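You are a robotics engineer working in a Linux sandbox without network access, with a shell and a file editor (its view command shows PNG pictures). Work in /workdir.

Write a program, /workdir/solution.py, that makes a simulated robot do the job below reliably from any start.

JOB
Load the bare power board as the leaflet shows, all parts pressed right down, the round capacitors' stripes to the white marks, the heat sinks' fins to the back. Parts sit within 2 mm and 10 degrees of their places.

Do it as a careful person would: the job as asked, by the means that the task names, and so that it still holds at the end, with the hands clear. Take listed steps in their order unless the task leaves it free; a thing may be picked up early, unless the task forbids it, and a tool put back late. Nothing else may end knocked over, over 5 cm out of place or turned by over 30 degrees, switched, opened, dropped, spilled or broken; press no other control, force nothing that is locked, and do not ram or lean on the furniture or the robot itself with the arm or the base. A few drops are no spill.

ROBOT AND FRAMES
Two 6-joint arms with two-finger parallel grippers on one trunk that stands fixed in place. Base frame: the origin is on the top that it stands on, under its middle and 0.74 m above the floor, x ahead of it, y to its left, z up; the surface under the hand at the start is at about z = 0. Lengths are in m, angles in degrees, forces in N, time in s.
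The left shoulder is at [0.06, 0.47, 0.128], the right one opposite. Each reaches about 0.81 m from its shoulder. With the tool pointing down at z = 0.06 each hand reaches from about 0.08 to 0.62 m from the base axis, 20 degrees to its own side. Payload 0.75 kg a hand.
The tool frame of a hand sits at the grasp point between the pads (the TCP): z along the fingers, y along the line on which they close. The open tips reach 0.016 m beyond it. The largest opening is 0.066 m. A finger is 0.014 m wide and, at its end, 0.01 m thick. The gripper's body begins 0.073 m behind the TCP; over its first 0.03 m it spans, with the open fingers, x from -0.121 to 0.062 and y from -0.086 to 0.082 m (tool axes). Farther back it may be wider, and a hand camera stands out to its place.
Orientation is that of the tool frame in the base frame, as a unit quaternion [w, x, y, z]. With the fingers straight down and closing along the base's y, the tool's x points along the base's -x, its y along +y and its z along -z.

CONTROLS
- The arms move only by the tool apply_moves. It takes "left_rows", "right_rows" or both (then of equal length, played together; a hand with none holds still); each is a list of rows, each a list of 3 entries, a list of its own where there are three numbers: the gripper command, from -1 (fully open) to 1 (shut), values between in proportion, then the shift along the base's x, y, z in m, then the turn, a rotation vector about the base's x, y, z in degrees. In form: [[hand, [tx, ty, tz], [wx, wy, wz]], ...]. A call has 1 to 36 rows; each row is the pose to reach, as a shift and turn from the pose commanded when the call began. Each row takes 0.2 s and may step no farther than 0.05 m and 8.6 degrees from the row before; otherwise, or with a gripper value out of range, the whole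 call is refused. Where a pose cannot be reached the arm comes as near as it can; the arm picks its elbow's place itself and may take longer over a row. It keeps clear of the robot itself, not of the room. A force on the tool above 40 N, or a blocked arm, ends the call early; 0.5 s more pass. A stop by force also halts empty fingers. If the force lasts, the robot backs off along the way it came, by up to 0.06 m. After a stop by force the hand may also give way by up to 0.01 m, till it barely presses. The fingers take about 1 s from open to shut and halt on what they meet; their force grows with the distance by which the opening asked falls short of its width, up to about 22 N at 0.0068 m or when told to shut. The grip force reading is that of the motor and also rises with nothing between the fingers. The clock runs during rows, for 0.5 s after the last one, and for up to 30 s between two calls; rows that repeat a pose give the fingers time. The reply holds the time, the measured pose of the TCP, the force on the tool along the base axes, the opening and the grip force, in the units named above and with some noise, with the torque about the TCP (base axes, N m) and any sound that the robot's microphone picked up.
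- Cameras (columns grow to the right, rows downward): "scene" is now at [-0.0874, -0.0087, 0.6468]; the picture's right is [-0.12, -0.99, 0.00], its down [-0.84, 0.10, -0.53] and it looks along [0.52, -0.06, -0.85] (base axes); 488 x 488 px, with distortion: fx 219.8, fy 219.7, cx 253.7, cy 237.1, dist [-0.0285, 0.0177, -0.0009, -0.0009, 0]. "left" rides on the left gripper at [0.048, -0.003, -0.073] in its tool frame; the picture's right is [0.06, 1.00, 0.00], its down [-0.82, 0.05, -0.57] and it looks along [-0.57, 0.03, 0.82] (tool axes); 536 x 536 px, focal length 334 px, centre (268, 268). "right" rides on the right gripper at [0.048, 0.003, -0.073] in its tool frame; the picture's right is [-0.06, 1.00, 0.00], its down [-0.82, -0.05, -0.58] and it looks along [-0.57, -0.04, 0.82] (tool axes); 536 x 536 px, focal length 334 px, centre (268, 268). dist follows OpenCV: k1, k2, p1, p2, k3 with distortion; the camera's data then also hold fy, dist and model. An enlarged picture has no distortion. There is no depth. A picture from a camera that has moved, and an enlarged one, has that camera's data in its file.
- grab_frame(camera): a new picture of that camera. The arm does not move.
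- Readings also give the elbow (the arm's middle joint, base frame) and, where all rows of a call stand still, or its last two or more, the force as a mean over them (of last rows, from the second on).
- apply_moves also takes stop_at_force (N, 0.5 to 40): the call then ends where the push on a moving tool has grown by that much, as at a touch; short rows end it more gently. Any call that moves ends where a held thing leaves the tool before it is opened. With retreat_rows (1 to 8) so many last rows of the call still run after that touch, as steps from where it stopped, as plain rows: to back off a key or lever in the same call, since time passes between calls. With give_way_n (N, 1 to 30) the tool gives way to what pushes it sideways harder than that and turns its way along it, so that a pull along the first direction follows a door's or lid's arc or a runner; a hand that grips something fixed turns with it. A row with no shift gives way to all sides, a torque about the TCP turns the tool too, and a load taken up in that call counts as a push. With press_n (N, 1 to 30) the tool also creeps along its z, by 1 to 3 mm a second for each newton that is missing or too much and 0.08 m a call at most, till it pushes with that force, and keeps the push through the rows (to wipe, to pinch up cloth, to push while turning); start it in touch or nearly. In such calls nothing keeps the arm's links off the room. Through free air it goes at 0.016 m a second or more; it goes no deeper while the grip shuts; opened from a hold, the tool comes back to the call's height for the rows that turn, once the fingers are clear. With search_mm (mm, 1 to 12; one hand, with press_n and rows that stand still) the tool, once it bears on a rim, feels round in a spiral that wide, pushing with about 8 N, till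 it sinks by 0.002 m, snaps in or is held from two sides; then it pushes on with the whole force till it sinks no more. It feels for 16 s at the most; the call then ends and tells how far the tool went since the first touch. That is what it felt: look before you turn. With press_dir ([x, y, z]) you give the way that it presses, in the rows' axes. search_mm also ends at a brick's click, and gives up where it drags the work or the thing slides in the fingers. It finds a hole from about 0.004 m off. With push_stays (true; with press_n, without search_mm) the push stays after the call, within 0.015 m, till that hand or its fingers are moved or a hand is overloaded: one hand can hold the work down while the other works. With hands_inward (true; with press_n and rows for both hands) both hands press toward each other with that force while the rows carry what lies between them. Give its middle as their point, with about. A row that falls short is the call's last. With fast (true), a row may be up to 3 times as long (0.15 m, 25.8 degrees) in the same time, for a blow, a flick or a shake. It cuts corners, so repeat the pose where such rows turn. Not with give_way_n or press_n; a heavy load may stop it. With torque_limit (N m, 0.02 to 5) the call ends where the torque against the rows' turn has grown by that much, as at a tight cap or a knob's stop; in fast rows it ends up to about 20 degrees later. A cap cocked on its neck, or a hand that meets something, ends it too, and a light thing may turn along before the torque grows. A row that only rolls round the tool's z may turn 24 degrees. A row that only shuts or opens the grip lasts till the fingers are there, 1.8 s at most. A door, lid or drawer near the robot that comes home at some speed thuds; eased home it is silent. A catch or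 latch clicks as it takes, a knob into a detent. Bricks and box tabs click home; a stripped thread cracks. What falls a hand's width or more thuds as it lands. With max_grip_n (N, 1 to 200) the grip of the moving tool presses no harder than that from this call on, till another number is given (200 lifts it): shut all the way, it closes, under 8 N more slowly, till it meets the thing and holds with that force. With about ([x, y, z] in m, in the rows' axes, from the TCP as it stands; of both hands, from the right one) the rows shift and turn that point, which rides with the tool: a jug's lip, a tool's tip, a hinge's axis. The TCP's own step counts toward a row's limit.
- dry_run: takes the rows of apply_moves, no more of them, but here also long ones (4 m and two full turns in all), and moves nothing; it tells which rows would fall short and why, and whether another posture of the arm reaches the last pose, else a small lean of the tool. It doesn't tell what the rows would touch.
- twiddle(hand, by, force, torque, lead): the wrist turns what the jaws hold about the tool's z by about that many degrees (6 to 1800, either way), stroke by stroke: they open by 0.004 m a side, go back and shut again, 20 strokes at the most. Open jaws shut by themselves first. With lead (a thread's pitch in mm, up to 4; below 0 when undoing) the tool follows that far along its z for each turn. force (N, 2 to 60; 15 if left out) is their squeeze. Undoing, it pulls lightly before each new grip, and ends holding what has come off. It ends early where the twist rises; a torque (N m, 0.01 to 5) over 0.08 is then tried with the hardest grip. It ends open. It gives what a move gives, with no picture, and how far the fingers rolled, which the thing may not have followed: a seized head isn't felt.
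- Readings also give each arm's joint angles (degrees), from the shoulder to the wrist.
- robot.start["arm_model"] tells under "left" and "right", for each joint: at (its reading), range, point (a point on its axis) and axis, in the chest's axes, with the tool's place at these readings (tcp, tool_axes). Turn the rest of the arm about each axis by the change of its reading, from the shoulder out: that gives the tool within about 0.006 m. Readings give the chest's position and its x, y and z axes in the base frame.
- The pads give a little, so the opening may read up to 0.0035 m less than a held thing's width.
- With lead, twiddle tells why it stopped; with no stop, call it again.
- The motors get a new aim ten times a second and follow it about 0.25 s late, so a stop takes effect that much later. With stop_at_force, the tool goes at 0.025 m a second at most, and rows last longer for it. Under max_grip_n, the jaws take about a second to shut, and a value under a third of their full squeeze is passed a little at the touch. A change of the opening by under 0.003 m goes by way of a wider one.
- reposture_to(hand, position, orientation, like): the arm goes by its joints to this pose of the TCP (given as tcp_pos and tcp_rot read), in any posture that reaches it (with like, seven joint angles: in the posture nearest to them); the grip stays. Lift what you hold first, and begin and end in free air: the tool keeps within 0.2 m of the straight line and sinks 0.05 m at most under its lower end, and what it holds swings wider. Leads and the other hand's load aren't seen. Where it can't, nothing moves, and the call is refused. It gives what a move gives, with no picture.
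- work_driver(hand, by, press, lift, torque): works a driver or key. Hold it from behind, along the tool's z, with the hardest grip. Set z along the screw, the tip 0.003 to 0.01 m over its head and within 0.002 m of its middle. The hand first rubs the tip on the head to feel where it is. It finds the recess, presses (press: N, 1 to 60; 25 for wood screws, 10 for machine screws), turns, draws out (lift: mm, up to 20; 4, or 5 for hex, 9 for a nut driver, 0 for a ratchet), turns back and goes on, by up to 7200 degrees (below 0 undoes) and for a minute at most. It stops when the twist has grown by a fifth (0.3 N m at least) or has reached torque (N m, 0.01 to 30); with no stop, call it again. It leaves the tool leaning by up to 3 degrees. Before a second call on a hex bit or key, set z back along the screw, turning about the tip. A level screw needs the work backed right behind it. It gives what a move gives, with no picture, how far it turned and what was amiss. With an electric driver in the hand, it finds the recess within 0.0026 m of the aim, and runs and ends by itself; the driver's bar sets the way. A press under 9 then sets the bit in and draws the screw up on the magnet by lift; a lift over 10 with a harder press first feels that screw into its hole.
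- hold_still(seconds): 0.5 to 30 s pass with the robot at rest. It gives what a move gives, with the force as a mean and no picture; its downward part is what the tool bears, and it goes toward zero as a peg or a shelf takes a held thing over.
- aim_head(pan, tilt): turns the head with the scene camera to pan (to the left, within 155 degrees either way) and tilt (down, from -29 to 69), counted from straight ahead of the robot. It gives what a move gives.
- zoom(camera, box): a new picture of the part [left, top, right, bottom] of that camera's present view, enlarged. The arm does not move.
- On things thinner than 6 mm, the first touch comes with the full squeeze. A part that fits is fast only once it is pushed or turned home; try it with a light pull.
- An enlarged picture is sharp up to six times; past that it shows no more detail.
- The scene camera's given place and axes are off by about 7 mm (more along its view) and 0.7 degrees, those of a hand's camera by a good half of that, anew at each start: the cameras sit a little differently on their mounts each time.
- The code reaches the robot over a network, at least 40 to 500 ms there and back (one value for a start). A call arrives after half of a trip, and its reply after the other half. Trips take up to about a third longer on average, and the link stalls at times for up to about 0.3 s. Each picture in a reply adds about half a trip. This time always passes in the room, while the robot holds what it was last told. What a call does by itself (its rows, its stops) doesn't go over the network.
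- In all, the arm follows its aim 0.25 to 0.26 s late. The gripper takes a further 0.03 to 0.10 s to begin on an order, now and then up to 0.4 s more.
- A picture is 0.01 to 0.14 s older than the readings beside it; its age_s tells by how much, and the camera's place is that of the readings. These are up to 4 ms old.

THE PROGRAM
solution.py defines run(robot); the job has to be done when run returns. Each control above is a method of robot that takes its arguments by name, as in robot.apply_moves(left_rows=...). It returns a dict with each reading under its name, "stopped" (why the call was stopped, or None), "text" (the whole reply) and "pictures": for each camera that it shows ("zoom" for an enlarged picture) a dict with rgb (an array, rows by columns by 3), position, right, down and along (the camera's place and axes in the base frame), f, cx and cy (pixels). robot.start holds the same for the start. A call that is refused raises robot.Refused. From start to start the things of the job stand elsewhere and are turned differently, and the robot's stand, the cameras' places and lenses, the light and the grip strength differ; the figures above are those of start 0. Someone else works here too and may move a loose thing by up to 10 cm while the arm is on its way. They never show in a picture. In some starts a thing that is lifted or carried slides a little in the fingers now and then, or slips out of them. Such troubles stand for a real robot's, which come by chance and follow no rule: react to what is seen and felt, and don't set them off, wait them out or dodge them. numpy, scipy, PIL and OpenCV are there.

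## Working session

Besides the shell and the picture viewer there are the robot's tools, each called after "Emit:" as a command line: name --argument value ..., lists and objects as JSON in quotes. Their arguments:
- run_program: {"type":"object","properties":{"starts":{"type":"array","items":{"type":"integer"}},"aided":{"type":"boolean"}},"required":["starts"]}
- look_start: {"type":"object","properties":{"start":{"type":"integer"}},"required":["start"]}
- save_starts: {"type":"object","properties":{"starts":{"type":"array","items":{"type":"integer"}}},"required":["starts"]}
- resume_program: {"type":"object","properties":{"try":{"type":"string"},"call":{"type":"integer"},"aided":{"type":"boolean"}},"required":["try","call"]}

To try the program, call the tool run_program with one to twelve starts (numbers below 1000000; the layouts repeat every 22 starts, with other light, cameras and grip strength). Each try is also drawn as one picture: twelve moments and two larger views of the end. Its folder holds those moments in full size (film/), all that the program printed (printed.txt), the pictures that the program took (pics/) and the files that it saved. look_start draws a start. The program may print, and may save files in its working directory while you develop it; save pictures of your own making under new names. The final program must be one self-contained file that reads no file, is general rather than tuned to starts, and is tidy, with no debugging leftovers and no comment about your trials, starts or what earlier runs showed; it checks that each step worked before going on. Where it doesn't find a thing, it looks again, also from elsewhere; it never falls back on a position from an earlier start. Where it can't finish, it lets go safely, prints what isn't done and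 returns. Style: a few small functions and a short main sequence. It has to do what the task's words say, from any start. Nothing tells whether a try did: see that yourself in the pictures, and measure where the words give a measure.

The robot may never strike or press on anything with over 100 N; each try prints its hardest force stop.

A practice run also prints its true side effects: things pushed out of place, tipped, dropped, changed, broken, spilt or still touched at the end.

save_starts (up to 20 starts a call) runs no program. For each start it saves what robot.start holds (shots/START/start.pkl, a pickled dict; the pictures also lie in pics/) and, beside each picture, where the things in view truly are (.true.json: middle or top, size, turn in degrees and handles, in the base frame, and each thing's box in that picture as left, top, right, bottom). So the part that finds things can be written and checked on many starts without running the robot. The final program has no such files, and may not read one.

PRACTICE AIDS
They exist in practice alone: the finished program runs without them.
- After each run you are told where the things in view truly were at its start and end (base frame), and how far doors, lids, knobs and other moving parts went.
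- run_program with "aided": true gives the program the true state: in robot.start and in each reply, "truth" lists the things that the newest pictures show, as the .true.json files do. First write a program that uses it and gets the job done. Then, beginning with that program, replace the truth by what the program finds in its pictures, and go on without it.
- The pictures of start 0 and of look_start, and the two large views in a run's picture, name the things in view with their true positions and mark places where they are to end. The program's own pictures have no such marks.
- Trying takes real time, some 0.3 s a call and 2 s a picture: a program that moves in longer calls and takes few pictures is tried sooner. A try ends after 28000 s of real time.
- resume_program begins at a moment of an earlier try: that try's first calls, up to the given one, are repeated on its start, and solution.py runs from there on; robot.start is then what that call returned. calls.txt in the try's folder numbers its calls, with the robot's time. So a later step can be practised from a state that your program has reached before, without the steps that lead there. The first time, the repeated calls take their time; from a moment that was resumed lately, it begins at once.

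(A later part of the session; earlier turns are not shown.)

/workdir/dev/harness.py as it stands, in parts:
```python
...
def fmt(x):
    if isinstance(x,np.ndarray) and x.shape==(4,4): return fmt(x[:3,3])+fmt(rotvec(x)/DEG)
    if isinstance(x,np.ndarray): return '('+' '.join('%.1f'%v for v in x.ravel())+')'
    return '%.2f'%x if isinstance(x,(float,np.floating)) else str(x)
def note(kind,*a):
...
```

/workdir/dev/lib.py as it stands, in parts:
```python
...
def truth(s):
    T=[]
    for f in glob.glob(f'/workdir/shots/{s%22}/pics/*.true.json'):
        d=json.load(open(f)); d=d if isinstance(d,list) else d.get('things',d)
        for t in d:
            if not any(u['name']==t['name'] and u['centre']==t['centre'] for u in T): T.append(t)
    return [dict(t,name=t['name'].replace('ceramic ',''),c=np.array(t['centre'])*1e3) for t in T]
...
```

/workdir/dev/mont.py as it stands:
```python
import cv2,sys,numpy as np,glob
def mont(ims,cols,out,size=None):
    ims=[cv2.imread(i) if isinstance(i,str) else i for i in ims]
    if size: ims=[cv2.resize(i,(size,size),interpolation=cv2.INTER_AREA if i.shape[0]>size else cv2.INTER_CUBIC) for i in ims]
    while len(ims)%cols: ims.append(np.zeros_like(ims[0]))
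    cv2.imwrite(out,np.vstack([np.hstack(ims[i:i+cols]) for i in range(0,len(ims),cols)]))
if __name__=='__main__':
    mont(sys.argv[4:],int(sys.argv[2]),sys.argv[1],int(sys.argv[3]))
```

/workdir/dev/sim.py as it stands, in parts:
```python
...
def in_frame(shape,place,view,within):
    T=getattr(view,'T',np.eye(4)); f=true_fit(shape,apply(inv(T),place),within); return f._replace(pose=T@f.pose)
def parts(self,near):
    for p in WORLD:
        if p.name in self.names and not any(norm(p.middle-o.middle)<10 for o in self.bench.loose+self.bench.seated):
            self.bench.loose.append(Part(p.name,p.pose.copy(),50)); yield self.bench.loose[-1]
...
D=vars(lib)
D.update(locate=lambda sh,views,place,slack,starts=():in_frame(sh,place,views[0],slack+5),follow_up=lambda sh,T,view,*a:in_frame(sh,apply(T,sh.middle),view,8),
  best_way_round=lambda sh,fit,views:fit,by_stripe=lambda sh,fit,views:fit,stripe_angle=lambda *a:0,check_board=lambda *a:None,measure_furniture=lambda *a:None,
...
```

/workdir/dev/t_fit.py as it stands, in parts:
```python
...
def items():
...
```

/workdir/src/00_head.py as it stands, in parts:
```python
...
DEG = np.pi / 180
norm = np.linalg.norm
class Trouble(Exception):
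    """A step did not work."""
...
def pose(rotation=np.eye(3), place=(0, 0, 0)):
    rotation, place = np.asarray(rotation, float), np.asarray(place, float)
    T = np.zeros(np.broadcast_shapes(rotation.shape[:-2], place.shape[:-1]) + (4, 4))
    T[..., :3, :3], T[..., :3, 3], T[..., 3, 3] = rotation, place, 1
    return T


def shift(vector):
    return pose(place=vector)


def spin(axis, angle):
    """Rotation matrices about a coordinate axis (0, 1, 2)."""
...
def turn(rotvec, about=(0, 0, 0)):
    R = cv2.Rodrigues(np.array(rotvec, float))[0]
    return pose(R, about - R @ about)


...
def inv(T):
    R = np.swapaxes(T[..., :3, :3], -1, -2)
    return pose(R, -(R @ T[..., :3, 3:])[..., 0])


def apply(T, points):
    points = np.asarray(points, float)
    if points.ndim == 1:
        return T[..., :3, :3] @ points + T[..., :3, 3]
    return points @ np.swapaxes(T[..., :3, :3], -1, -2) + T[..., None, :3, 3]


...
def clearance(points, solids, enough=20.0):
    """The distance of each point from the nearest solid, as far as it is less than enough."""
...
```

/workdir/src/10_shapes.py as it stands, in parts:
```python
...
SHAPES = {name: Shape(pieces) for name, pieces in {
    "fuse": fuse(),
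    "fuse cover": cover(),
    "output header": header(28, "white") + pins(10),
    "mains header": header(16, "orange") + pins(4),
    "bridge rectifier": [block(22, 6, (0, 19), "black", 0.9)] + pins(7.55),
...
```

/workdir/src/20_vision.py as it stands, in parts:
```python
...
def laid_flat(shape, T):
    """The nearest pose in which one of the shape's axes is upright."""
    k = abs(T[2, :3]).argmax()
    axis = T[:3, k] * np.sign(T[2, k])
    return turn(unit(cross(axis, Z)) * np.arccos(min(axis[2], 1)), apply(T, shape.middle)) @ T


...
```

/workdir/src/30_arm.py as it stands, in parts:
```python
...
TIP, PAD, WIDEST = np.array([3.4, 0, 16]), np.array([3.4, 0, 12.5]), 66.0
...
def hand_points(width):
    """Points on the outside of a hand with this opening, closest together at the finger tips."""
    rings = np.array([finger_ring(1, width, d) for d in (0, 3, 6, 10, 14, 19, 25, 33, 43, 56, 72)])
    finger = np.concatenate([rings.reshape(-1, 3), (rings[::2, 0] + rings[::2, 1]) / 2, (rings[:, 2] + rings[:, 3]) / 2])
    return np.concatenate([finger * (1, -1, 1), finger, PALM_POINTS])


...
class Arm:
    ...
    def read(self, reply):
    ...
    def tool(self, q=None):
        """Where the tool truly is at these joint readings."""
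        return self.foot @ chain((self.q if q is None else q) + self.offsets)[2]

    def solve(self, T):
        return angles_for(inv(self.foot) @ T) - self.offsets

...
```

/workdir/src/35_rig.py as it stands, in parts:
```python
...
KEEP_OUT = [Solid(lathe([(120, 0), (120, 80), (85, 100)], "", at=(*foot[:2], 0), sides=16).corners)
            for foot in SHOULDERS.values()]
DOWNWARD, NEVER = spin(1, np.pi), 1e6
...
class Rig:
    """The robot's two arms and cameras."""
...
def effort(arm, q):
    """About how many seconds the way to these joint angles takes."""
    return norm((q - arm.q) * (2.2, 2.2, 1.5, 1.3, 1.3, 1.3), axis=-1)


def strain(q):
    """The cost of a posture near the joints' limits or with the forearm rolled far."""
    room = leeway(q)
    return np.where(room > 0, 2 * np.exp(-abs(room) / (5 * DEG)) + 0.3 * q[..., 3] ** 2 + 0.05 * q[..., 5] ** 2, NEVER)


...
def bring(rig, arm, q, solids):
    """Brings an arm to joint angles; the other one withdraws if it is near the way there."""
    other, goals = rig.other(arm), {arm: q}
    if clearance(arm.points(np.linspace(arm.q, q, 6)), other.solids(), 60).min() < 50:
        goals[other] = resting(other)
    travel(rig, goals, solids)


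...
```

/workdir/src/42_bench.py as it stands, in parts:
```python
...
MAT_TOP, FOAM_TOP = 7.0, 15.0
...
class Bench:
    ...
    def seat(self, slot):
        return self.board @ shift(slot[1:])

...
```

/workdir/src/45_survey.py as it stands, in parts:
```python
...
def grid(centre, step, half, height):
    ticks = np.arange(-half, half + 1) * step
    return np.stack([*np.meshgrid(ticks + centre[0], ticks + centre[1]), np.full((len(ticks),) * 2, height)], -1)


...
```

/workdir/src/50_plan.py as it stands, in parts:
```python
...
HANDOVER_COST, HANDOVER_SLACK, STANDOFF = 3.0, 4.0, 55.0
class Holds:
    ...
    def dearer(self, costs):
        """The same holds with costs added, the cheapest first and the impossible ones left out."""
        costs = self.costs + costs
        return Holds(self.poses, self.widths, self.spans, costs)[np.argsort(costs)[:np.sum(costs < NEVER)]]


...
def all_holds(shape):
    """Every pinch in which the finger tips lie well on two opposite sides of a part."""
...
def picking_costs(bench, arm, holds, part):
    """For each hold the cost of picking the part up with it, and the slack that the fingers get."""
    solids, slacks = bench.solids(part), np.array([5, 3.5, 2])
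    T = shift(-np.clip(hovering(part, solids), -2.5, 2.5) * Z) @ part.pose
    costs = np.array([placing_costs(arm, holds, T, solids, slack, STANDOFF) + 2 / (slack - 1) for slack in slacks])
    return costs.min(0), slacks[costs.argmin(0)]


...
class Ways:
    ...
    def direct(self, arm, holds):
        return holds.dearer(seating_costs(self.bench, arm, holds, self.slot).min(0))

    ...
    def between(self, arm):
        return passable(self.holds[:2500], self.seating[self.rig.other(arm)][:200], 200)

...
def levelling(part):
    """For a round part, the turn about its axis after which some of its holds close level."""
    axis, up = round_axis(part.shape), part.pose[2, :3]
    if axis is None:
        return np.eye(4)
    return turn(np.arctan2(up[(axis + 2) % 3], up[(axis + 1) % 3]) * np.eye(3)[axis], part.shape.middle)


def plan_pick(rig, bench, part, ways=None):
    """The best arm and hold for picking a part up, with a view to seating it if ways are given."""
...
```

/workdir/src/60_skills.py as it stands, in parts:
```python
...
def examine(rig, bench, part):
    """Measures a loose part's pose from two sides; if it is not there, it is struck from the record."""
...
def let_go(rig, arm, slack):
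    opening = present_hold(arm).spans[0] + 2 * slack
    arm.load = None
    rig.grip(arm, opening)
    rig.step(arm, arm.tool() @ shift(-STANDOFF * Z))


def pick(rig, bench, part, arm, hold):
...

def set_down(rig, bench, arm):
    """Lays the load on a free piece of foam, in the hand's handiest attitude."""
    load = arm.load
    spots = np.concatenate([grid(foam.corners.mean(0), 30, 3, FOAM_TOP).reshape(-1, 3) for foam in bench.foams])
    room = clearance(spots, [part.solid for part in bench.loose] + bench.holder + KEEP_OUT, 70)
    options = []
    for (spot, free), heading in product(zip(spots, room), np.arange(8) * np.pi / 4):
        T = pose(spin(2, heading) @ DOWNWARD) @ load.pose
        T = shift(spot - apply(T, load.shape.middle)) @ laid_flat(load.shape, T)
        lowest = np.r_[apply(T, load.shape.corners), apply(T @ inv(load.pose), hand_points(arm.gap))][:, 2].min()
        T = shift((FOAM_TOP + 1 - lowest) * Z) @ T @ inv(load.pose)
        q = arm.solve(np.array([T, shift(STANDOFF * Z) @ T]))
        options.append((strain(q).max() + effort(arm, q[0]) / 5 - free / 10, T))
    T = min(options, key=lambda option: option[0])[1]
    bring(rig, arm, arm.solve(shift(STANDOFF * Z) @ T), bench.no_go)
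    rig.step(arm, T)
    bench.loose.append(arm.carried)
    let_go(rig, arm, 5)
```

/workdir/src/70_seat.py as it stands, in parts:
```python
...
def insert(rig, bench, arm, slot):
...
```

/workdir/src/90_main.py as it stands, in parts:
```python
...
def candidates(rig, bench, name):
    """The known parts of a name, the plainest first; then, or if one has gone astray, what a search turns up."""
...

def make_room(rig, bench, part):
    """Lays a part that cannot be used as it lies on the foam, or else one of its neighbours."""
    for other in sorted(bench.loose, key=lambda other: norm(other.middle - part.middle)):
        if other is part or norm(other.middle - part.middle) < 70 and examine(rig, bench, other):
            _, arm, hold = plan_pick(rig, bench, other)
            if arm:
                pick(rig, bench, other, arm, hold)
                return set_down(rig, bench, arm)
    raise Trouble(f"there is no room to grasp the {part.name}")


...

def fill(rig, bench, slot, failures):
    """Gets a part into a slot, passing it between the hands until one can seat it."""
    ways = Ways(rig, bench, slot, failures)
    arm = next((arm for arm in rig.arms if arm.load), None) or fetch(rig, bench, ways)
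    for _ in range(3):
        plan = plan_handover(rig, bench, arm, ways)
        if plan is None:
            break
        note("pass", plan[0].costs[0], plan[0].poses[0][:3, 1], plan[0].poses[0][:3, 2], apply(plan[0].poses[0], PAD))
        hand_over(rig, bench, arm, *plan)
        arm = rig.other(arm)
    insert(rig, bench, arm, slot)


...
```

```bash
cd /workdir; cat src/20_vision.py
```

```text
# ---------------------------------------------------------------- fitting shapes to pictures

HUES = {"yellow": (50, 10, 0.45), "orange": (20, 9, 0.55), "copper": (22, 12, 0.4), "red": (2, 9, 0.47),
        "brown": (12, 14, 0.27), "blue": (224, 16, 0.3), "teal": (177, 14, 0.42), "green": (135, 20, 0.36),
        "foam": (352, 24, 0.15), "board": (32, 9, 0.5)}
UNEVEN = ("ceramic", "copper", "hollow", "metal", "pin")


def soft(x):
    return 0.5 + 0.5 * np.tanh(x)


def sample(image, pixels):
    """Values of an image at an array of (column, row) positions."""
    flat = pixels.astype(np.float32).reshape(len(pixels), -1, 2)
    return cv2.remap(image, flat, None, cv2.INTER_LINEAR).reshape(pixels.shape[:-1] + image.shape[2:])


def likeness(hsv, colour):
    """How well pixels agree with a named colour, from 0 to 1."""
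    hue, saturation, value = np.moveaxis(hsv, -1, 0)
    if colour in HUES:
        middle, spread, least = HUES[colour]
        off = (hue - middle + 180) % 360 - 180
        return np.exp(-0.5 * (off / spread) ** 4) * soft((saturation - least) / 0.08)
    grey = soft((0.33 - saturation * np.minimum(1, value / 0.2)) / 0.06)
    if colour == "black":
        return grey * soft((0.42 - value) / 0.1)
    if colour == "white":
        return grey * soft((value - 0.27) / 0.07)
    return grey if colour in ("ceramic", "metal") else np.ones_like(hue)


def colour_gain(hsv, colour):
    """Evidence per mm2: a bright colour speaks for a shape, a grey can only speak against it."""
    return 0.1 * (likeness(hsv, colour) - (0.45 if colour in HUES else 1))


class View:
    """A picture with its camera's pose and the convex things known to block its sight."""

    def __init__(self, rgb, focal, centre, camera, screens=()):
        self.rgb, self.focal, self.centre = rgb, focal, np.array(centre)
        self.camera, self.screens = camera, list(screens)

    @property
    def eye(self):
        return self.camera[:3, 3]

    def moved(self, T):
        return View(self.rgb, self.focal, self.centre, T @ self.camera, [s.at(T) for s in self.screens])

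    def project(self, points):
        local = (points - self.eye) @ self.camera[:3, :3]
        return self.centre + self.focal * local[..., :2] / np.maximum(local[..., 2:], 1e-3)

    def rays(self, pixels):
        flat = (np.asarray(pixels, float) - self.centre) / self.focal
        return unit(np.insert(flat, 2, 1, axis=-1) @ self.camera[:3, :3].T)

    def on_level(self, pixels, height):
        rays = self.rays(pixels)
        return self.eye + rays * (height - self.eye[2]) / np.minimum(rays[..., 2:], -1e-3)

    def shows(self, points, margin=3):
        pixels = self.project(points)
        inside = ((pixels > margin) & (pixels < len(self.rgb) - 1 - margin)).all(-1)
        return inside & ~blocked(points, self.eye, self.screens) if self.screens else inside

    def flattened(self, image, frame, step, half):
        """An image of this view laid on the frame's x-y plane: a square of 2 half + 1 pixels about its origin."""
        lens = np.array([[self.focal, 0, self.centre[0]], [0, self.focal, self.centre[1]], [0, 0, 1]])
        grid = np.array([[step, 0, -step * half], [0, step, -step * half], [0, 0, 0], [0, 0, 1]])
        return cv2.warpPerspective(image, lens @ (inv(self.camera) @ frame @ grid)[:3], (2 * half + 1,) * 2,
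                                   flags=cv2.INTER_LINEAR | cv2.WARP_INVERSE_MAP, borderMode=cv2.BORDER_REPLICATE)

    @property
    @lru_cache(maxsize=4)
    def hsv(self):
        return cv2.cvtColor(cv2.GaussianBlur(self.rgb.astype(np.float32) / 255, (0, 0), 1), cv2.COLOR_RGB2HSV)

    @property
    @lru_cache(maxsize=4)
    def slopes(self):
        """Column and row derivatives of log colour, scaled so that a step reads as its height."""
        log = cv2.GaussianBlur(np.log(self.rgb.astype(np.float32) + 25), (0, 0), 1.1)
        return [cv2.Sobel(log, -1, *order, scale=0.25) for order in ((1, 0), (0, 1))]

    @property
    @lru_cache(maxsize=4)
    def paleness(self):
        return cv2.GaussianBlur(np.log(self.rgb[..., 2].astype(np.float32) + 25), (0, 0), 0.7)

    def contrast(self, pixels, normals):
        """Strength of the edges that run across the normals."""
        dx, dy = (sample(s, pixels) for s in self.slopes)
        nx, ny = normals[..., :1].astype(np.float32), normals[..., 1:].astype(np.float32)
        across, along = dx * nx + dy * ny, dx * ny - dy * nx
        return np.sqrt(np.maximum(np.einsum("...c,...c", across, across) - 3 * np.einsum("...c,...c", along, along), 0))


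def support(contrast):
    return contrast ** 2 / (contrast ** 2 + 0.06 ** 2)


def probe(view, points, tangents, reach, steps=10):
    """Pixels on short lines across the given edges, the lines' directions in the picture and in space."""
    pixels = view.project(points)
    along = unit(view.project(points + 0.1 * tangents) - pixels)
    normals = along[:, ::-1] * (-1, 1)
    scale = view.focal / ((points - view.eye) @ view.camera[:3, 2])
    offsets = np.linspace(-reach, reach, 2 * steps + 1)
    lines = pixels[:, None] + normals[:, None] * (scale[:, None] * offsets)[..., None]
    flat = (pixels - view.centre) / view.focal
    ways = np.c_[normals, -(normals * flat).sum(1)] @ view.camera[:3, :3].T
    return lines, normals, ways


def best_peak(profiles, reach, quality):
    """Offset and merit of the best peak of each profile, the nearer ones being preferred."""
    offsets = np.linspace(-reach, reach, profiles.shape[1])
    left, middle, right = profiles[:, :-2], profiles[:, 1:-1], profiles[:, 2:]
    merit = quality(middle) * ((middle >= left) & (middle > right)) * np.exp(-2 * (offsets[1:-1] / reach) ** 2)
    row, k = np.arange(len(profiles)), merit.argmax(1)
    bend = np.minimum((left - 2 * middle + right)[row, k], -1e-6)
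    fine = np.clip(0.5 * (left - right)[row, k] / bend, -0.5, 0.5)
    return offsets[k + 1] + fine * (offsets[1] - offsets[0]), merit[row, k]


def solve_step(jacobian, offsets, weights, scale, stiffness, pull):
    """A robust Gauss-Newton step; the prior has the given stiffness and wants the step `pull`."""
    x = np.zeros(jacobian.shape[1])
    for _ in range(3):
        w = weights / (1 + ((offsets - jacobian @ x) / scale) ** 2)
        x = np.linalg.solve(jacobian.T @ (jacobian * w[:, None]) + stiffness,
                            jacobian.T @ (w * offsets) + stiffness @ pull)
    return x


def shown_edges(shape, T, view):
    points, tangents, weights = shape.edges_from(apply(inv(T), view.eye))
    keep = view.shows(apply(T, points))
    return points[keep], tangents[keep], weights[keep]


def trust(degrees, mm, axes=np.eye(3)):
    """The stiffness of a prior pose that may be off by so much about and along each of the axes."""
    axes = np.kron(np.eye(2), axes)
    return axes * 0.4 / np.r_[np.ones(3) * degrees * DEG, np.ones(3) * mm] ** 2 @ axes.T


def refine(shape, T, views, reaches=(2.5, 2, 1.5, 1, 0.7, 0.5), stiffness=trust(20, 4.5)):
    """Moves a pose until the shape's edges lie on those in the views."""
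    start = T
    for count, reach in enumerate(reaches):
        if count % 2 == 0:
            edges = [shown_edges(shape, T, view) for view in views]
        middle, rows = apply(T, shape.middle), []
        for view, (points, tangents, weights) in zip(views, edges):
            if len(points):
                points = apply(T, points)
                lines, normals, ways = probe(view, points, tangents @ T[:3, :3].T, reach)
                offsets, merit = best_peak(shape.signal(view, lines, normals), reach,
                                           lambda c: support(c) * (0.6 + 0.4 * np.tanh(c / 0.4)))
                rows.append(np.c_[cross(points - middle, ways), ways, offsets, merit * weights])
        if not rows:
            break
        rows = np.concatenate(rows)
        pull = np.r_[rotvec(start @ inv(T)), apply(start, shape.middle) - middle]
        x = solve_step(rows[:, :6], rows[:, 6], rows[:, 7], reach / 2.5, stiffness, pull)
        T = shift(x[3:]) @ turn(x[:3], middle) @ T
    return T


def edge_merit(shape, T, view, reach=0.55):
    """The shape's edge points that should show in a view, their weights and how clearly they do."""
    points, tangents, weights = shown_edges(shape, T, view)
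    if not len(points):
        return points, weights, weights
    lines, normals, _ = probe(view, apply(T, points), tangents @ T[:3, :3].T, reach, 5)
    return points, weights, best_peak(shape.signal(view, lines, normals), reach, support)[1]


def face_evidence(shape, T, view, edges):
    """Faces should have their colours, and the plain ones no edges but the shape's own."""
    points, areas, colours = shape.faces_from(apply(inv(T), view.eye))
    points = apply(T, points)
    areas, pixels = areas * view.shows(points), view.project(points)
    column, row = pixels.round().astype(int).clip(0, len(view.rgb) - 1).T
    apart = cdist(pixels, view.project(apply(T, edges))).min(1) * norm(T[:3, 3] - view.eye) / view.focal
    busy = (apart > 1.2) * support(norm(np.c_[view.slopes[0][row, column], view.slopes[1][row, column]], axis=1) / 1.5)
    return sum(areas[colours == k] @ (colour_gain(view.hsv[row, column], c) - 0.5 * busy * (c not in UNEVEN))[colours == k]
               for k, c in enumerate(shape.colours))


def judge(shape, T, views):
    """The evidence that the shape has this pose, and the share of its edges that are seen."""
    score, found, total = 0.0, 0.0, 1e-6
    for view in views:
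        points, weights, merit = edge_merit(shape, T, view)
        if len(points):
            score += weights @ (merit - 0.35) + face_evidence(shape, T, view, points)
            found, total = found + weights @ merit, total + weights.sum()
    return score, found / total


@lru_cache(maxsize=None)
def templates(shape):
    """Sparse outlines and colours of a shape from all sides, for the coarse search."""
    def spread(weights, count):
        return np.searchsorted(np.cumsum(weights), (np.arange(count) + 0.5) / count * weights.sum())

    result = []
    for sight in directions(200):
        R, eye = facing(sight).T, shape.middle - 200 * sight
        points, tangents, weights = shape.edges_from(eye)
        spots, areas, colours = shape.faces_from(eye)
        i, j = spread(weights, 56), spread(areas, 20)
        local = (np.r_[points[i], spots[j]] - shape.middle) @ R.T
        flat = (local[:, 0] + 1j * local[:, 1]) / (1 + local[:, 2] / 200)
        heading = tangents[i] @ R.T
        result.append((R, flat, np.arctan2(heading[:, 0], -heading[:, 1]), colours[j], weights.sum(), areas.sum()))
    return [np.array(column) for column in zip(*result)]


def evidence_maps(shape, view, frame, size):
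    """Edge evidence in 12 directions, then colour evidence, on a 1 mm grid in the frame's x-y plane."""
    flat = View(view.flattened(view.rgb, frame, 0.2, 5 * size + 2), 1, (0, 0), frame)
    dx, dy = flat.slopes
    xx, yy, xy = (dx * dx).sum(-1), (dy * dy).sum(-1), (dx * dy).sum(-1)
    strength = support(np.sqrt(np.hypot(xx - yy, 2 * xy)) / 1.5)
    heading = np.arctan2(2 * xy, xx - yy)
    maps = []
    for angle in np.arange(12) * np.pi / 6:
        match = cv2.blur(strength * np.exp(4 * (np.cos(heading - angle) - 1)), (2, 2))
        near = cv2.dilate(match, np.ones((5, 5)))[2::5, 2::5]
        maps.append(0.5 * near + 0.5 * cv2.dilate(near, cv2.getStructuringElement(cv2.MORPH_CROSS, (3, 3))))
    maps += [colour_gain(flat.hsv[2::5, 2::5], colour) * 5 + 0.5 for colour in shape.colours]
    return (np.array(maps).clip(0, 1) * 255).astype(np.uint8)


def guesses(shape, view, place, slack, count):
    """The likeliest rough poses of a shape whose middle appears within slack of a place."""
    frame = pose(facing(unit(place - view.eye)), place)
    size = int(shape.radius * 1.1 + slack + 2)
    maps = evidence_maps(shape, view, frame, size)
    windows = np.lib.stride_tricks.sliding_window_view(maps, (2 * slack + 1,) * 2, axis=(1, 2))
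    rotations, flat, heading, colours, length, area = templates(shape)
    found = []
    for angle in np.arange(30) * np.pi / 15:
        at = flat * np.exp(1j * angle) + (size - slack) * (1 + 1j)
        layer = np.c_[np.round((heading + angle) / np.pi * 12).astype(int) % 12, colours + 12]
        values = windows[layer, at.imag.round().astype(int), at.real.round().astype(int)].reshape(*at.shape, -1)
        edge = values[:, :56].sum(1, dtype=np.uint16) / np.float32(56 * 255)
        tint = values[:, 56:].sum(1, dtype=np.uint16) / np.float32(20 * 255)
        score = (edge - 0.42) * length[:, None] + (tint - 0.5) / 5 * area[:, None]
        for k in np.argsort(-score.max(1))[:12]:
            row, column = divmod(score[k].argmax(), 2 * slack + 1)
            T = frame @ pose(spin(2, angle) @ rotations[k], (column - slack, row - slack, 0)) @ shift(-shape.middle)
            found.append((score[k].max(), T))
    return distinct(shape, found, count, 20 * DEG, 4)


def distinct(shape, scored, count, angle, distance):
    """The best poses of (score, pose) pairs, without near copies."""
    chosen = []
    for _, T in sorted(scored, key=lambda pair: -pair[0]):
        if not any(np.sum(T[:3, :3] * (U @ twin)[:3, :3]) > 1 + 2 * np.cos(angle)
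                   and norm(apply(T, shape.middle) - apply(U, shape.middle)) < distance
                   for U in chosen for twin in twins(shape)):
            chosen.append(T)
            if len(chosen) == count:
                break
    return chosen


@lru_cache(maxsize=None)
def twins(shape):
    """The turns that leave a shape looking the same."""
    if shape is SHAPES["fuse"]:
        return [turn(a * X) @ turn(b * Z) for a in np.arange(12) * np.pi / 6 for b in (0, np.pi)]
    return [np.eye(4)] + [turn(np.pi * Z)] * all(shape is not SHAPES[name] for name in ("heat sink", *CANS))


@lru_cache(maxsize=None)
def lookalikes(shape):
    """The turns that leave a shape's body in about the same space."""
    if round_axis(shape) == 2:
        turns = [spin(0, a) @ spin(2, b) for a in (0, np.pi) for b in np.arange(12) * np.pi / 6]
    else:
        turns = [R for R in Rotation.create_group("O").as_matrix() if abs(abs(R) @ shape.half - shape.half).max() < 3.6]
    return distinct(shape, [(0, pose(R, shape.middle - R @ shape.middle)) for R in turns], 24, 0.1, 1)


Fit = namedtuple("Fit", "score share pose")


def score_of(fit):
    return fit.score


def convincing(fit):
    return fit.score > 8 and fit.share > 0.53


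def best_fit(shape, starts, views, **options):
    poses = [refine(shape, T, views, **options) for T in starts]
    return max((Fit(*judge(shape, T, views), T) for T in poses), key=score_of)


def best_way_round(shape, fit, views):
    """Tries a fitted shape the other ways round in which it fills about the same space."""
    starts = [fit.pose @ other for other in lookalikes(shape)]
    return max(fit, best_fit(shape, starts, views, reaches=(1.5, 1.5, 1.2, 1, 1, 0.7, 0.7, 0.5)), key=score_of)


def laid_flat(shape, T):
    """The nearest pose in which one of the shape's axes is upright."""
    k = abs(T[2, :3]).argmax()
    axis = T[:3, k] * np.sign(T[2, k])
    return turn(unit(cross(axis, Z)) * np.arccos(min(axis[2], 1)), apply(T, shape.middle)) @ T


def spot_fit(shape, views, place, slack, count, starts=()):
    """The best of so many tries at fitting a shape near a place."""
    rough = guesses(shape, views[-1], place, slack, count)
    flat = distinct(shape, [(-k, laid_flat(shape, T)) for k, T in enumerate(rough)], count // 2, 8 * DEG, 2)
    return best_fit(shape, [*starts, *rough, *flat], views)


def locate(shape, views, place, slack, starts=()):
    """The pose of a shape that lies near a place, whichever way up it is."""
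    return by_stripe(shape, best_way_round(shape, spot_fit(shape, views, place, slack, 12, starts), views), views)


def promising(shape, poses, moves, view, count):
    """Of all the poses shifted by all the moves, those whose edges lie best on the picture's."""
    scored = []
    for T in poses:
        points, tangents, weights = shown_edges(shape, T, view)
        if len(points):
            lines, normals, ways = probe(view, apply(T, points), tangents @ T[:3, :3].T, 9, 60)
            profiles = cv2.dilate(support(view.contrast(lines, normals[:, None])), np.ones((1, 5)))
            crossings = (ways @ moves.T / 0.15 + 60).round().astype(int).clip(0, 120)
            scores = weights @ (np.take_along_axis(profiles, crossings, 1) - 0.45)
            scored += [(scores[k], shift(moves[k]) @ T) for k in np.argsort(-scores)[:15]]
    return distinct(shape, scored, count, 5 * DEG, 1.5)


def follow_up(shape, T, view, turns, plane, stiffness):
    """The fit of a shape that is still at a pose, or was turned and then shifted a little in a plane."""
    moves = np.array(list(product(np.arange(-6, 6.1, 0.6), repeat=2))) @ plane
    stayed = best_fit(shape, [T], [view], stiffness=stiffness)
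    starts = promising(shape, [turned @ T for turned in turns], moves, view, 5)
    moved = best_fit(shape, [T, *starts], [view], reaches=(1.5, 1.2, 1, 0.8, 0.6, 0.5), stiffness=stiffness)
    return moved if moved.score > stayed.score + 3 else stayed


def stripe_angle(shape, T, view):
    """How far round a can's top its stripe is from where this pose has it; zero if that does not show."""
    angles = np.arange(-180, 180, 5) * DEG
    ring = apply(T, spin(2, angles)[:, :, 0] * 0.78 * shape.half[0] + 2 * shape.half[2] * Z)
    if round_axis(shape) != 2 or unit(view.eye - ring[0]) @ T[:3, 2] < 0.5 or not view.shows(ring).all():
        return 0.0
    pale = np.log(sample(view.rgb, view.project(ring)).min(1) + 25.0)
    weights = (pale - np.median(pale)).clip(0) ** 2
    direction = weights @ np.exp(1j * angles)
    return np.angle(direction) if abs(direction) > max(0.3, 0.7 * weights.sum()) else 0.0


def by_stripe(shape, fit, views):
    """A can's fit turned to where a view shows its stripe."""
    for view in views:
        angle = stripe_angle(shape, fit.pose, view)
        if abs(angle) > 12 * DEG:
            note("stripe", angle / DEG)
            return best_fit(shape, [fit.pose @ turn(angle * Z)], views, reaches=(1, 0.7, 0.5), stiffness=trust(6, 1))
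    return fit
```

```bash
cd /workdir/dev; cat > /tmp/dbg1.py <<'EOF'
import sys; sys.path.insert(0,'/workdir/dev')
import lib
_step=lib.Rig.step
def step(self,arm,T,push=lib.np.zeros(3)):
    try: return _step(self,arm,T,push)
    except lib.DeadEnd:
        import traceback; traceback.print_stack(limit=4)
        print('here',lib.fmt(arm.tool()),'goal',lib.fmt(T), arm.q/lib.DEG, arm.solve(T)/lib.DEG); raise SystemExit
lib.Rig.step=step
sys.argv=['sim.py','0','0','pick','missed']
exec(open('/workdir/dev/sim.py').read())
EOF
timeout 300 python3 /tmp/dbg1.py
```

```text
here (145.0 235.2 72.6)(25.7 -178.2 -0.0) goal (145.1 235.5 -20.0)(-0.0 -0.0 -163.6) [-70.11 -11.8  134.39  -0.    57.41 -86.54] [-70.05  88.72 101.22   0.   170.06 -93.52]  File "/workdir/src/60_skills.py", line 107, in pick
    reach(rig, arm, lambda: part, hold, slack)
  File "/workdir/src/60_skills.py", line 74, in reach
    rig.settle(arm, goal() @ shift(-(depth + 4) * Z), 1.5, 3)
  File "/workdir/src/35_rig.py", line 125, in settle
    self.step(arm, T)
  File "/tmp/dbg1.py", line 7, in step
    import traceback; traceback.print_stack(limit=4)
```

```bash
cd /workdir/dev; python3 - <<'EOF'
s=open('sim.py').read()
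s=s.replace("follow_up=lambda sh,T,view,*a:in_frame(sh,apply(T,sh.middle),view,8),","follow_up=lambda sh,T,view,*a:like(sh,T,in_frame(sh,apply(T,sh.middle),view,8)),")
s=s.replace("def parts(self,near):","""def like(sh,T,f):
    if sh is not SHAPES['fuse']: return f
    return f._replace(pose=min((f.pose@turn(a*DEG*X) for a in range(360)),key=lambda U:-np.sum(U[:3,:3]*T[:3,:3])))
def parts(self,near):""")
open('sim.py','w').write(s)
EOF
timeout 550 python3 sim.py 0 0 pick missed pass 2>&1 | tail -70
```

```text
room had to be made for the fuse; trying again
room had to be made for the fuse; trying again
room had to be made for the fuse; trying again
room had to be made for the fuse; trying again
room had to be made for the fuse; trying again
room had to be made for the fuse; trying again
room had to be made for the fuse; trying again
room had to be made for the fuse; trying again
room had to be made for the fuse; trying again
room had to be made for the fuse; trying again
not loaded: fuse, fuse cover, output header, mains header, bridge rectifier, relay, mains capacitor, mains capacitor, ring choke, line choke, output capacitor, output capacitor, output capacitor, standby transformer, main transformer, heat sink, heat sink, reservoir capacitor, reservoir capacitor
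sim time 201 calls 113 cpu 21
```

```bash
cd /workdir/dev; cat > /tmp/dbg1.py <<'EOF'
import sys; sys.path.insert(0,'/workdir/dev')
import lib
from lib import *
_pp=lib.plan_pick
def pp(rig,bench,part,ways=None):
    r=_pp(rig,bench,part,ways)
    print('plan',part.name,fmt(part.pose),r[0],r[1] and r[1].name, ways and {a.name:(len(h),h.costs[:1]) for a,h in ways.seating.items()}, len(all_holds(part.shape)), fmt(bench.board))
    if r[1] is None:
        holds=ways.holds[:]; holds.poses=levelling(part)@holds.poses
        for arm in rig.arms:
            picks=holds.dearer(picking_costs(bench,arm,holds,part)[0]); print(arm.name,len(picks), len(ways.direct(arm,picks)), len(ways.between(arm)))
            for k in range(min(5,len(picks))): print(picks.poses[k][:3,1],picks.poses[k][:3,2],apply(picks.poses[k],PAD))
        raise SystemExit
    return r
lib.plan_pick=pp
sys.argv=['sim.py','0','0','pick','missed']
exec(open('/workdir/dev/sim.py').read())
EOF
timeout 300 python3 /tmp/dbg1.py
```

```text
plan fuse (141.9 234.5 3.2)(89.3 12.9 12.9) 1000000.0 None {'left': (0, array([], dtype=float64)), 'right': (120, array([2.21]))} 2208 (350.0 -85.0 37.5)(0.0 0.0 85.5)
left 32 0 0
[ 0. -0. -1.] [ 0. -1.  0.] [-0.   2.5  0. ]
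[0. 0. 1.] [ 0. -1.  0.] [ 0.   2.5 -0. ]
[ 0. -0. -1.] [ 0. -1.  0.] [4.  2.5 0. ]
[ 0. -0. -1.] [ 0. -1.  0.] [-4.   2.5  0. ]
[0. 0. 1.] [ 0. -1.  0.] [-4.   2.5 -0. ]
right 0 0 0
```

```bash
cd /workdir/dev; cat > /tmp/dbg1.py <<'EOF'
import sys; sys.path.insert(0,'/workdir/dev')
import lib
from lib import *
_pp=lib.plan_pick
def pp(rig,bench,part,ways=None):
    H=ways.seating[rig.arms[1]]
    seen=set()
    for k in range(len(H)):
        T=H.poses[k]; p=apply(T,PAD); key=(round(p[0]),round(np.hypot(p[1],p[2]),1),round(T[0,2],2))
        if key not in seen: seen.add(key); print(key,H.costs[k].round(2),H.widths[k].round(1),H.spans[k].round(1))
    A=all_holds(part.shape); seen=set()
    print()
    for k in range(len(A)):
        T=A.poses[k]; p=apply(T,PAD); key=(round(p[0]),round(np.hypot(p[1],p[2]),1),round(T[0,2],2))
        if key not in seen and p[0]>=0: seen.add(key); print(key,A.costs[k].round(2),A.widths[k].round(1),A.spans[k].round(1),end=' | ')
    raise SystemExit
lib.plan_pick=pp
sys.argv=['sim.py','0','0','pick','missed']
exec(open('/workdir/dev/sim.py').read())
EOF
timeout 300 python3 /tmp/dbg1.py; cat t_plan.py
```

```text
(0, np.float64(1.0), np.float64(0.0)) 2.21 5.8 6.3
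(0, np.float64(0.3), np.float64(-0.26)) 2.57 6.0 6.3
(0, np.float64(0.3), np.float64(0.26)) 2.57 6.0 6.3
(0, np.float64(2.5), np.float64(0.0)) 2.63 6.1 6.3

(0, np.float64(0.3), np.float64(-0.26)) 1.37 5.9 6.2 | (0, np.float64(1.0), np.float64(0.0)) 1.52 5.7 6.2 | (4, np.float64(0.8), np.float64(-0.26)) 1.75 5.7 6.2 | (4, np.float64(1.0), np.float64(0.0)) 1.78 5.3 6.2 | (4, np.float64(1.3), np.float64(0.26)) 1.89 6.1 6.2 | (4, np.float64(1.5), np.float64(-0.5)) 2.05 5.9 6.2 | (5, np.float64(1.6), np.float64(0.26)) 2.05 5.5 6.2 | (1, np.float64(2.1), np.float64(0.5)) 2.13 5.8 6.2 | (8, np.float64(1.0), np.float64(0.0)) 2.15 5.3 6.2 | (8, np.float64(0.6), np.float64(0.26)) 2.17 5.7 6.2 | (8, np.float64(0.6), np.float64(-0.26)) 2.18 6.1 6.3 | (0, np.float64(2.5), np.float64(0.0)) 2.23 6.0 6.2 | (1, np.float64(2.6), np.float64(0.26)) 2.34 5.4 6.2 | (9, np.float64(0.9), np.float64(-0.5)) 2.37 6.0 6.2 | (4, np.float64(2.5), np.float64(0.0)) 2.41 6.0 6.2 | (8, np.float64(1.8), np.float64(-0.26)) 2.43 5.6 6.3 | (0, np.float64(0.5), np.float64(-0.5)) 2.44 6.3 6.3 | (3, np.float64(2.7), np.float64(0.71)) 2.55 6.0 6.2 | (0, np.float64(0.2), np.float64(-0.71)) 2.57 6.3 6.3 | (3, np.float64(2.7), np.float64(-0.71)) 2.57 6.0 6.2 | (5, np.float64(0.1), np.float64(0.5)) 2.75 6.3 6.3 | (8, np.float64(2.5), np.float64(0.0)) 2.76 6.0 6.2 | (0, np.float64(3.5), np.float64(0.0)) 2.85 4.8 6.2 | (10, np.float64(1.5), np.float64(0.5)) 2.87 5.7 6.2 | (5, np.float64(1.7), np.float64(-0.26)) 2.91 6.3 6.3 | (5, np.float64(1.1), np.float64(-0.5)) 2.92 6.3 6.3 | (5, np.float64(0.5), np.float64(-0.71)) 2.99 6.2 6.2 | (4, np.float64(3.5), np.float64(0.0)) 3.0 4.8 6.2 | (5, np.float64(0.2), np.float64(0.71)) 3.01 6.2 6.2 | (3, np.float64(3.7), np.float64(-0.26)) 3.06 5.3 6.3 | (12, np.float64(1.0), np.float64(0.0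)) 3.13 5.4 6.3 | (12, np.float64(0.5), np.float64(0.26)) 3.16 5.7 6.2 | (12, np.float64(0.4), np.float64(-0.26)) 3.16 5.7 6.2 | (8, np.float64(3.4), np.float64(-0.71)) 3.23 6.0 6.3 | (7, np.float64(3.5), np.float64(0.5)) 3.25 5.5 6.2 | (7, np.float64(3.5), np.float64(-0.5)) 3.25 5.5 6.2 | (8, np.float64(3.5), np.float64(0.0)) 3.31 4.9 6.3 | (8, np.float64(1.9), np.float64(0.5)) 3.37 6.2 6.2 | (9, np.float64(3.5), np.float64(0.26)) 3.46 5.1 6.2 | (13, np.float64(0.7), np.float64(-0.5)) 3.57 6.1 6.3 | (12, np.float64(2.8), np.float64(-0.26)) 3.57 5.3 6.2 | (12, np.float64(2.5), np.float64(0.0)) 3.58 6.0 6.2 | (14, np.float64(0.5), np.float64(0.5)) 3.62 5.7 6.2 | (12, np.float64(2.9), np.float64(-0.5)) 3.62 5.6 6.2 | from lib import *
board,st=pickle.load(open('../runs/011_start0/cal.pkl','rb')); rig=restore_rig(None,st); L,R=rig.arms
b=Bench(board); rng=np.random.default_rng(int(sys.argv[1]))
def desc(h): 
    G=h.poses[0]; return f"close{G[:3,1].round(1)} app{G[:3,2].round(1)} pad{apply(G,PAD).round(0)} w{h.widths[0]:.0f}".replace(' 0. ','0').replace('  ',' ')
seen=set()
for slot in SLOTS:
    t=time.process_time(); sh=SHAPES[slot.name]; w=Ways(rig,b,slot); t1=time.process_time()-t
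    print(slot.name,len(w.holds),[(len(w.seating[a]),round(w.seating[a].costs[0],1)) for a in rig.arms],'t %.1f'%t1)
    if slot.name not in seen and (len(sys.argv)<3 or any(a in slot.name for a in sys.argv[2:])):
      seen.add(slot.name)
      for Rx in (spin(0,90*DEG),spin(0,180*DEG),spin(1,90*DEG))[:1 if slot.name=='fuse' else 3]:
        Rr=spin(2,rng.uniform(0,7))@Rx; T=pose(Rr,(rng.uniform(230,450),-85+rng.choice([-1,1])*rng.uniform(220,380),0)); T[2,3]=15-apply(T,sh.corners)[:,2].min()
        p=Part(slot.name,T); b.loose=[p]; t=time.process_time(); c,arm,h=plan_pick(rig,b,p,w); t2=time.process_time()-t
        print('  up',T[2,:3].round(0),'%.1f'%c,'t %.1f'%t2,end=' ')
        b.loose=[]
        for k in range(4):
            if arm is None: break
            print('|',desc(h),end=' ')
            arm.load=Part(slot.name,inv(h.poses[0])); arm.width=h.widths[0]-1; o=rig.other(arm); ph=present_hold(arm)
            t=time.process_time()
            try: plan=plan_handover(rig,b,arm,w)
            except Trouble as e: print(e); plan=None
            arm.load=None
            if plan is None: break
            n=plan[0]; room=hand_distance(apply(inv(ph.poses)@n.poses,hand_outline(n,4)),ph,4)
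            print('room %.1f t %.1f'%(room[0],time.process_time()-t),end=' '); arm,h=o,n
        print()
    b.filled.append(slot)
```

```bash
cd /workdir/dev; cat > /tmp/l.py <<'EOF'
import sys; sys.path.insert(0,'/workdir/dev')
from lib import *
for s in range(20):
    T=truth(s); b=[t for t in T if 'board' in t['name']]; f=[t for t in T if t['name']=='fuse']; c=[t for t in T if 'cover' in t['name']]
    print(s,len(T),b and (b[0]['c'].round(),b[0].get('turn',b[0].get('yaw'))),'fuse',f and f[0]['c'].round(),'cover',c and (c[0]['c'].round(),np.round(np.array(c[0]['size'])*1e3)))
print(b[0])
EOF
python3 /tmp/l.py
```

```text
0 16 (array([350., -85.,  26.]), -90.0) fuse [] cover []
1 16 (array([350.,  15.,  26.]), -90.0) fuse [] cover []
2 16 (array([350.,  15.,  26.]), -90.0) fuse [] cover []
3 16 (array([350., -35.,  26.]), -90.0) fuse [] cover []
4 16 (array([350., 115.,  26.]), -90.0) fuse [] cover []
5 16 (array([358.,  22.,  26.]), 99.0) fuse [ 259. -196.   18.] cover []
6 16 (array([ 350., -185.,   26.]), -90.0) fuse [] cover []
7 16 (array([335., 124.,  26.]), 80.0) fuse [] cover []
8 16 (array([350.,  15.,  26.]), -90.0) fuse [] cover []
9 16 (array([403.,  23.,  26.]), -88.0) fuse [] cover []
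10 16 (array([350.,  15.,  26.]), -90.0) fuse [] cover []
11 16 (array([350., 115.,  26.]), -90.0) fuse [] cover []
12 16 (array([300., 165.,  26.]), -90.0) fuse [] cover []
13 16 (array([300.,  65.,  26.]), -90.0) fuse [433. 165.  10.] cover (array([328., 295.,  22.]), array([39., 15., 13.]))
14 16 (array([350., 115.,  26.]), -90.0) fuse [] cover []
15 16 (array([350.,  65.,  26.]), -90.0) fuse [] cover []
16 16 (array([350.,  15.,  26.]), -90.0) fuse [] cover []
17 16 (array([350.,  15.,  26.]), -90.0) fuse [] cover []
18 16 (array([341., 105.,  26.]), -90.0) fuse [] cover []
19 16 (array([350.,  15.,  26.]), -90.0) fuse [484. -44.  10.] cover (array([398., 298.,  22.]), array([39., 15., 13.]))
{'name': 'bare power board', 'centre': [0.35, 0.015, 0.026], 'size': [0.29, 0.2, 0.038], 'yaw': -90.0, 'tilt': 0, 'foot_top_z': [0.007, 0.046], 'box': [196, 181, 315, 283], 'c': array([350.,  15.,  26.])}
```

```bash
cd /workdir; python3 - <<'EOF'
p='src/60_skills.py'; s=open(p).read()
i=s.index('def set_down')
s=s[:i]+'''def free_spots(bench, radius):
    """Level places on the foams and on the mat before the board, each with the room round it."""
    strip = apply(bench.mat, [(-133, y, MAT_TOP) for y in range(-140, 141, 20)])
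    spots = np.concatenate([grid(foam.corners.mean(0), 30, 3, FOAM_TOP).reshape(-1, 3) for foam in bench.foams]
                           + [strip] * int(radius < 22))
    room = clearance(spots + 5 * Z, [part.solid for part in bench.loose] + bench.holder + KEEP_OUT, 70)
    return [(spot, free) for spot, free in zip(spots, room) if free > min(radius + 10, room.max() - 1)]


def set_down(rig, bench, arm, near=None):
    """Lays the load on a free spot in the hand's handiest attitude, near a place if one is given."""
    load, options = arm.load, []
    for (spot, free), heading in product(free_spots(bench, load.shape.radius), np.arange(8) * np.pi / 4):
        T = pose(spin(2, heading) @ DOWNWARD) @ load.pose
        T = shift(spot - apply(T, load.shape.middle)) @ laid_flat(load.shape, T)
        lowest = np.r_[apply(T, load.shape.corners), apply(T @ inv(load.pose), hand_points(arm.gap))][:, 2].min()
        T = shift((spot[2] + 1 - lowest) * Z) @ T @ inv(load.pose)
        q = arm.solve(np.array([T, shift(STANDOFF * Z) @ T]))
        handiness = effort(arm, q[0]) / 5 if near is None else norm(spot - near) / 25
        options.append((strain(q).max() + handiness - free / 10 - spot[2] / 4, T))
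    T = min(options, key=lambda option: option[0])[1]
    bring(rig, arm, arm.solve(shift(STANDOFF * Z) @ T), bench.no_go)
    rig.step(arm, T)
    bench.loose.append(arm.carried)
    let_go(rig, arm, 5)
'''
open(p,'w').write(s)
p='src/90_main.py'; s=open(p).read()
i=s.index('def make_room'); j=s.index('def fill(')
s=s[:i]+'''def make_room(rig, bench, part, slot):
    """Lays a part that cannot be used as it lies nearer to its slot, or else moves one of its neighbours."""
    for other in sorted(bench.loose, key=lambda other: norm(other.middle - part.middle)):
        if other is part or norm(other.middle - part.middle) < 70 and examine(rig, bench, other):
            _, arm, hold = plan_pick(rig, bench, other)
            if arm:
                pick(rig, bench, other, arm, hold)
                return set_down(rig, bench, arm, bench.seat(slot)[:3, 3] if other is part else None)
    raise Trouble(f"there is no room to grasp the {part.name}")


def fetch(rig, bench, ways):
    """Finds a part for the slot and picks it up; gives the arm that holds it."""
    name = ways.slot.name
    for _ in range(3):
        part = next((part for part in candidates(rig, bench, name) if examine(rig, bench, part)), None)
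        if part is None:
            raise Trouble(f"no {name} was found")
        _, arm, hold = plan_pick(rig, bench, part, ways)
        if arm:
            note("pick", name, _, arm.name, part.pose[2, :3], hold.poses[0][:3, 1], hold.poses[0][:3, 2], apply(hold.poses[0], PAD))
            pick(rig, bench, part, arm, hold)
            return arm
        note("room", name, part.pose)
        make_room(rig, bench, part, ways.slot)
    raise Trouble(f"no way was found to use the {name}")


'''+s[j:]
open(p,'w').write(s)
EOF
cd dev; timeout 550 python3 sim.py 0 0 pick missed pass room 2>&1 | tail -70
```

```text
3 6 room fuse (141.9 234.5 3.2)(89.3 12.9 12.9)
14 28 room fuse (349.5 125.2 19.1)(84.9 -35.2 -35.2)
25 47 room fuse (349.9 124.8 18.9)(84.9 -35.2 -35.2)
no way was found to use the fuse; trying again
36 65 room fuse (350.0 124.7 18.7)(84.9 -35.2 -35.2)
47 84 room fuse (349.6 125.1 20.1)(84.9 -35.2 -35.2)
58 103 room fuse (350.3 124.3 18.9)(84.9 -35.2 -35.2)
no way was found to use the fuse; trying again
69 121 room fuse (349.7 125.0 19.3)(84.9 -35.2 -35.2)
80 140 room fuse (349.6 125.1 18.8)(84.9 -35.2 -35.2)
91 159 room fuse (349.6 125.2 19.4)(84.9 -35.2 -35.2)
no way was found to use the fuse; trying again
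102 178 room fuse (349.4 125.3 19.3)(84.9 -35.2 -35.2)
113 196 room fuse (349.8 124.9 18.2)(84.9 -35.2 -35.2)
124 215 room fuse (349.9 124.8 19.3)(84.9 -35.2 -35.2)
no way was found to use the fuse; trying again
135 234 room fuse (350.1 124.5 18.8)(84.9 -35.2 -35.2)
146 252 room fuse (349.7 125.0 18.9)(84.9 -35.2 -35.2)
157 271 room fuse (349.9 124.8 19.1)(84.9 -35.2 -35.2)
no way was found to use the fuse; trying again
168 290 room fuse (350.1 124.5 19.0)(84.9 -35.2 -35.2)
179 308 room fuse (349.9 124.8 18.6)(84.9 -35.2 -35.2)
190 327 room fuse (349.3 125.5 18.7)(84.9 -35.2 -35.2)
no way was found to use the fuse; trying again
201 346 room fuse (349.6 125.1 19.8)(84.9 -35.2 -35.3)
212 364 room fuse (350.1 124.5 19.4)(84.9 -35.2 -35.2)
223 383 room fuse (349.6 125.1 19.1)(84.9 -35.2 -35.2)
no way was found to use the fuse; trying again
234 402 room fuse (349.6 125.1 19.0)(84.9 -35.3 -35.3)
245 421 room fuse (349.6 125.1 19.0)(84.9 -35.3 -35.3)
256 439 room fuse (349.4 125.3 19.9)(84.9 -35.2 -35.2)
no way was found to use the fuse; trying again
267 458 room fuse (349.7 125.0 18.6)(85.0 -35.1 -35.3)
278 477 room fuse (349.7 125.0 19.0)(84.9 -35.2 -35.2)
289 495 room fuse (349.8 124.8 18.7)(84.9 -35.2 -35.2)
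no way was found to use the fuse; trying again
300 514 room fuse (349.8 124.8 18.3)(84.9 -35.2 -35.2)
311 533 room fuse (350.3 124.2 19.1)(84.9 -35.1 -35.1)
322 552 room fuse (349.8 124.9 19.0)(84.9 -35.2 -35.2)
no way was found to use the fuse; trying again
not loaded: fuse, fuse cover, output header, mains header, bridge rectifier, relay, mains capacitor, mains capacitor, ring choke, line choke, output capacitor, output capacitor, output capacitor, standby transformer, main transformer, heat sink, heat sink, reservoir capacitor, reservoir capacitor
sim time 569 calls 333 cpu 47
```

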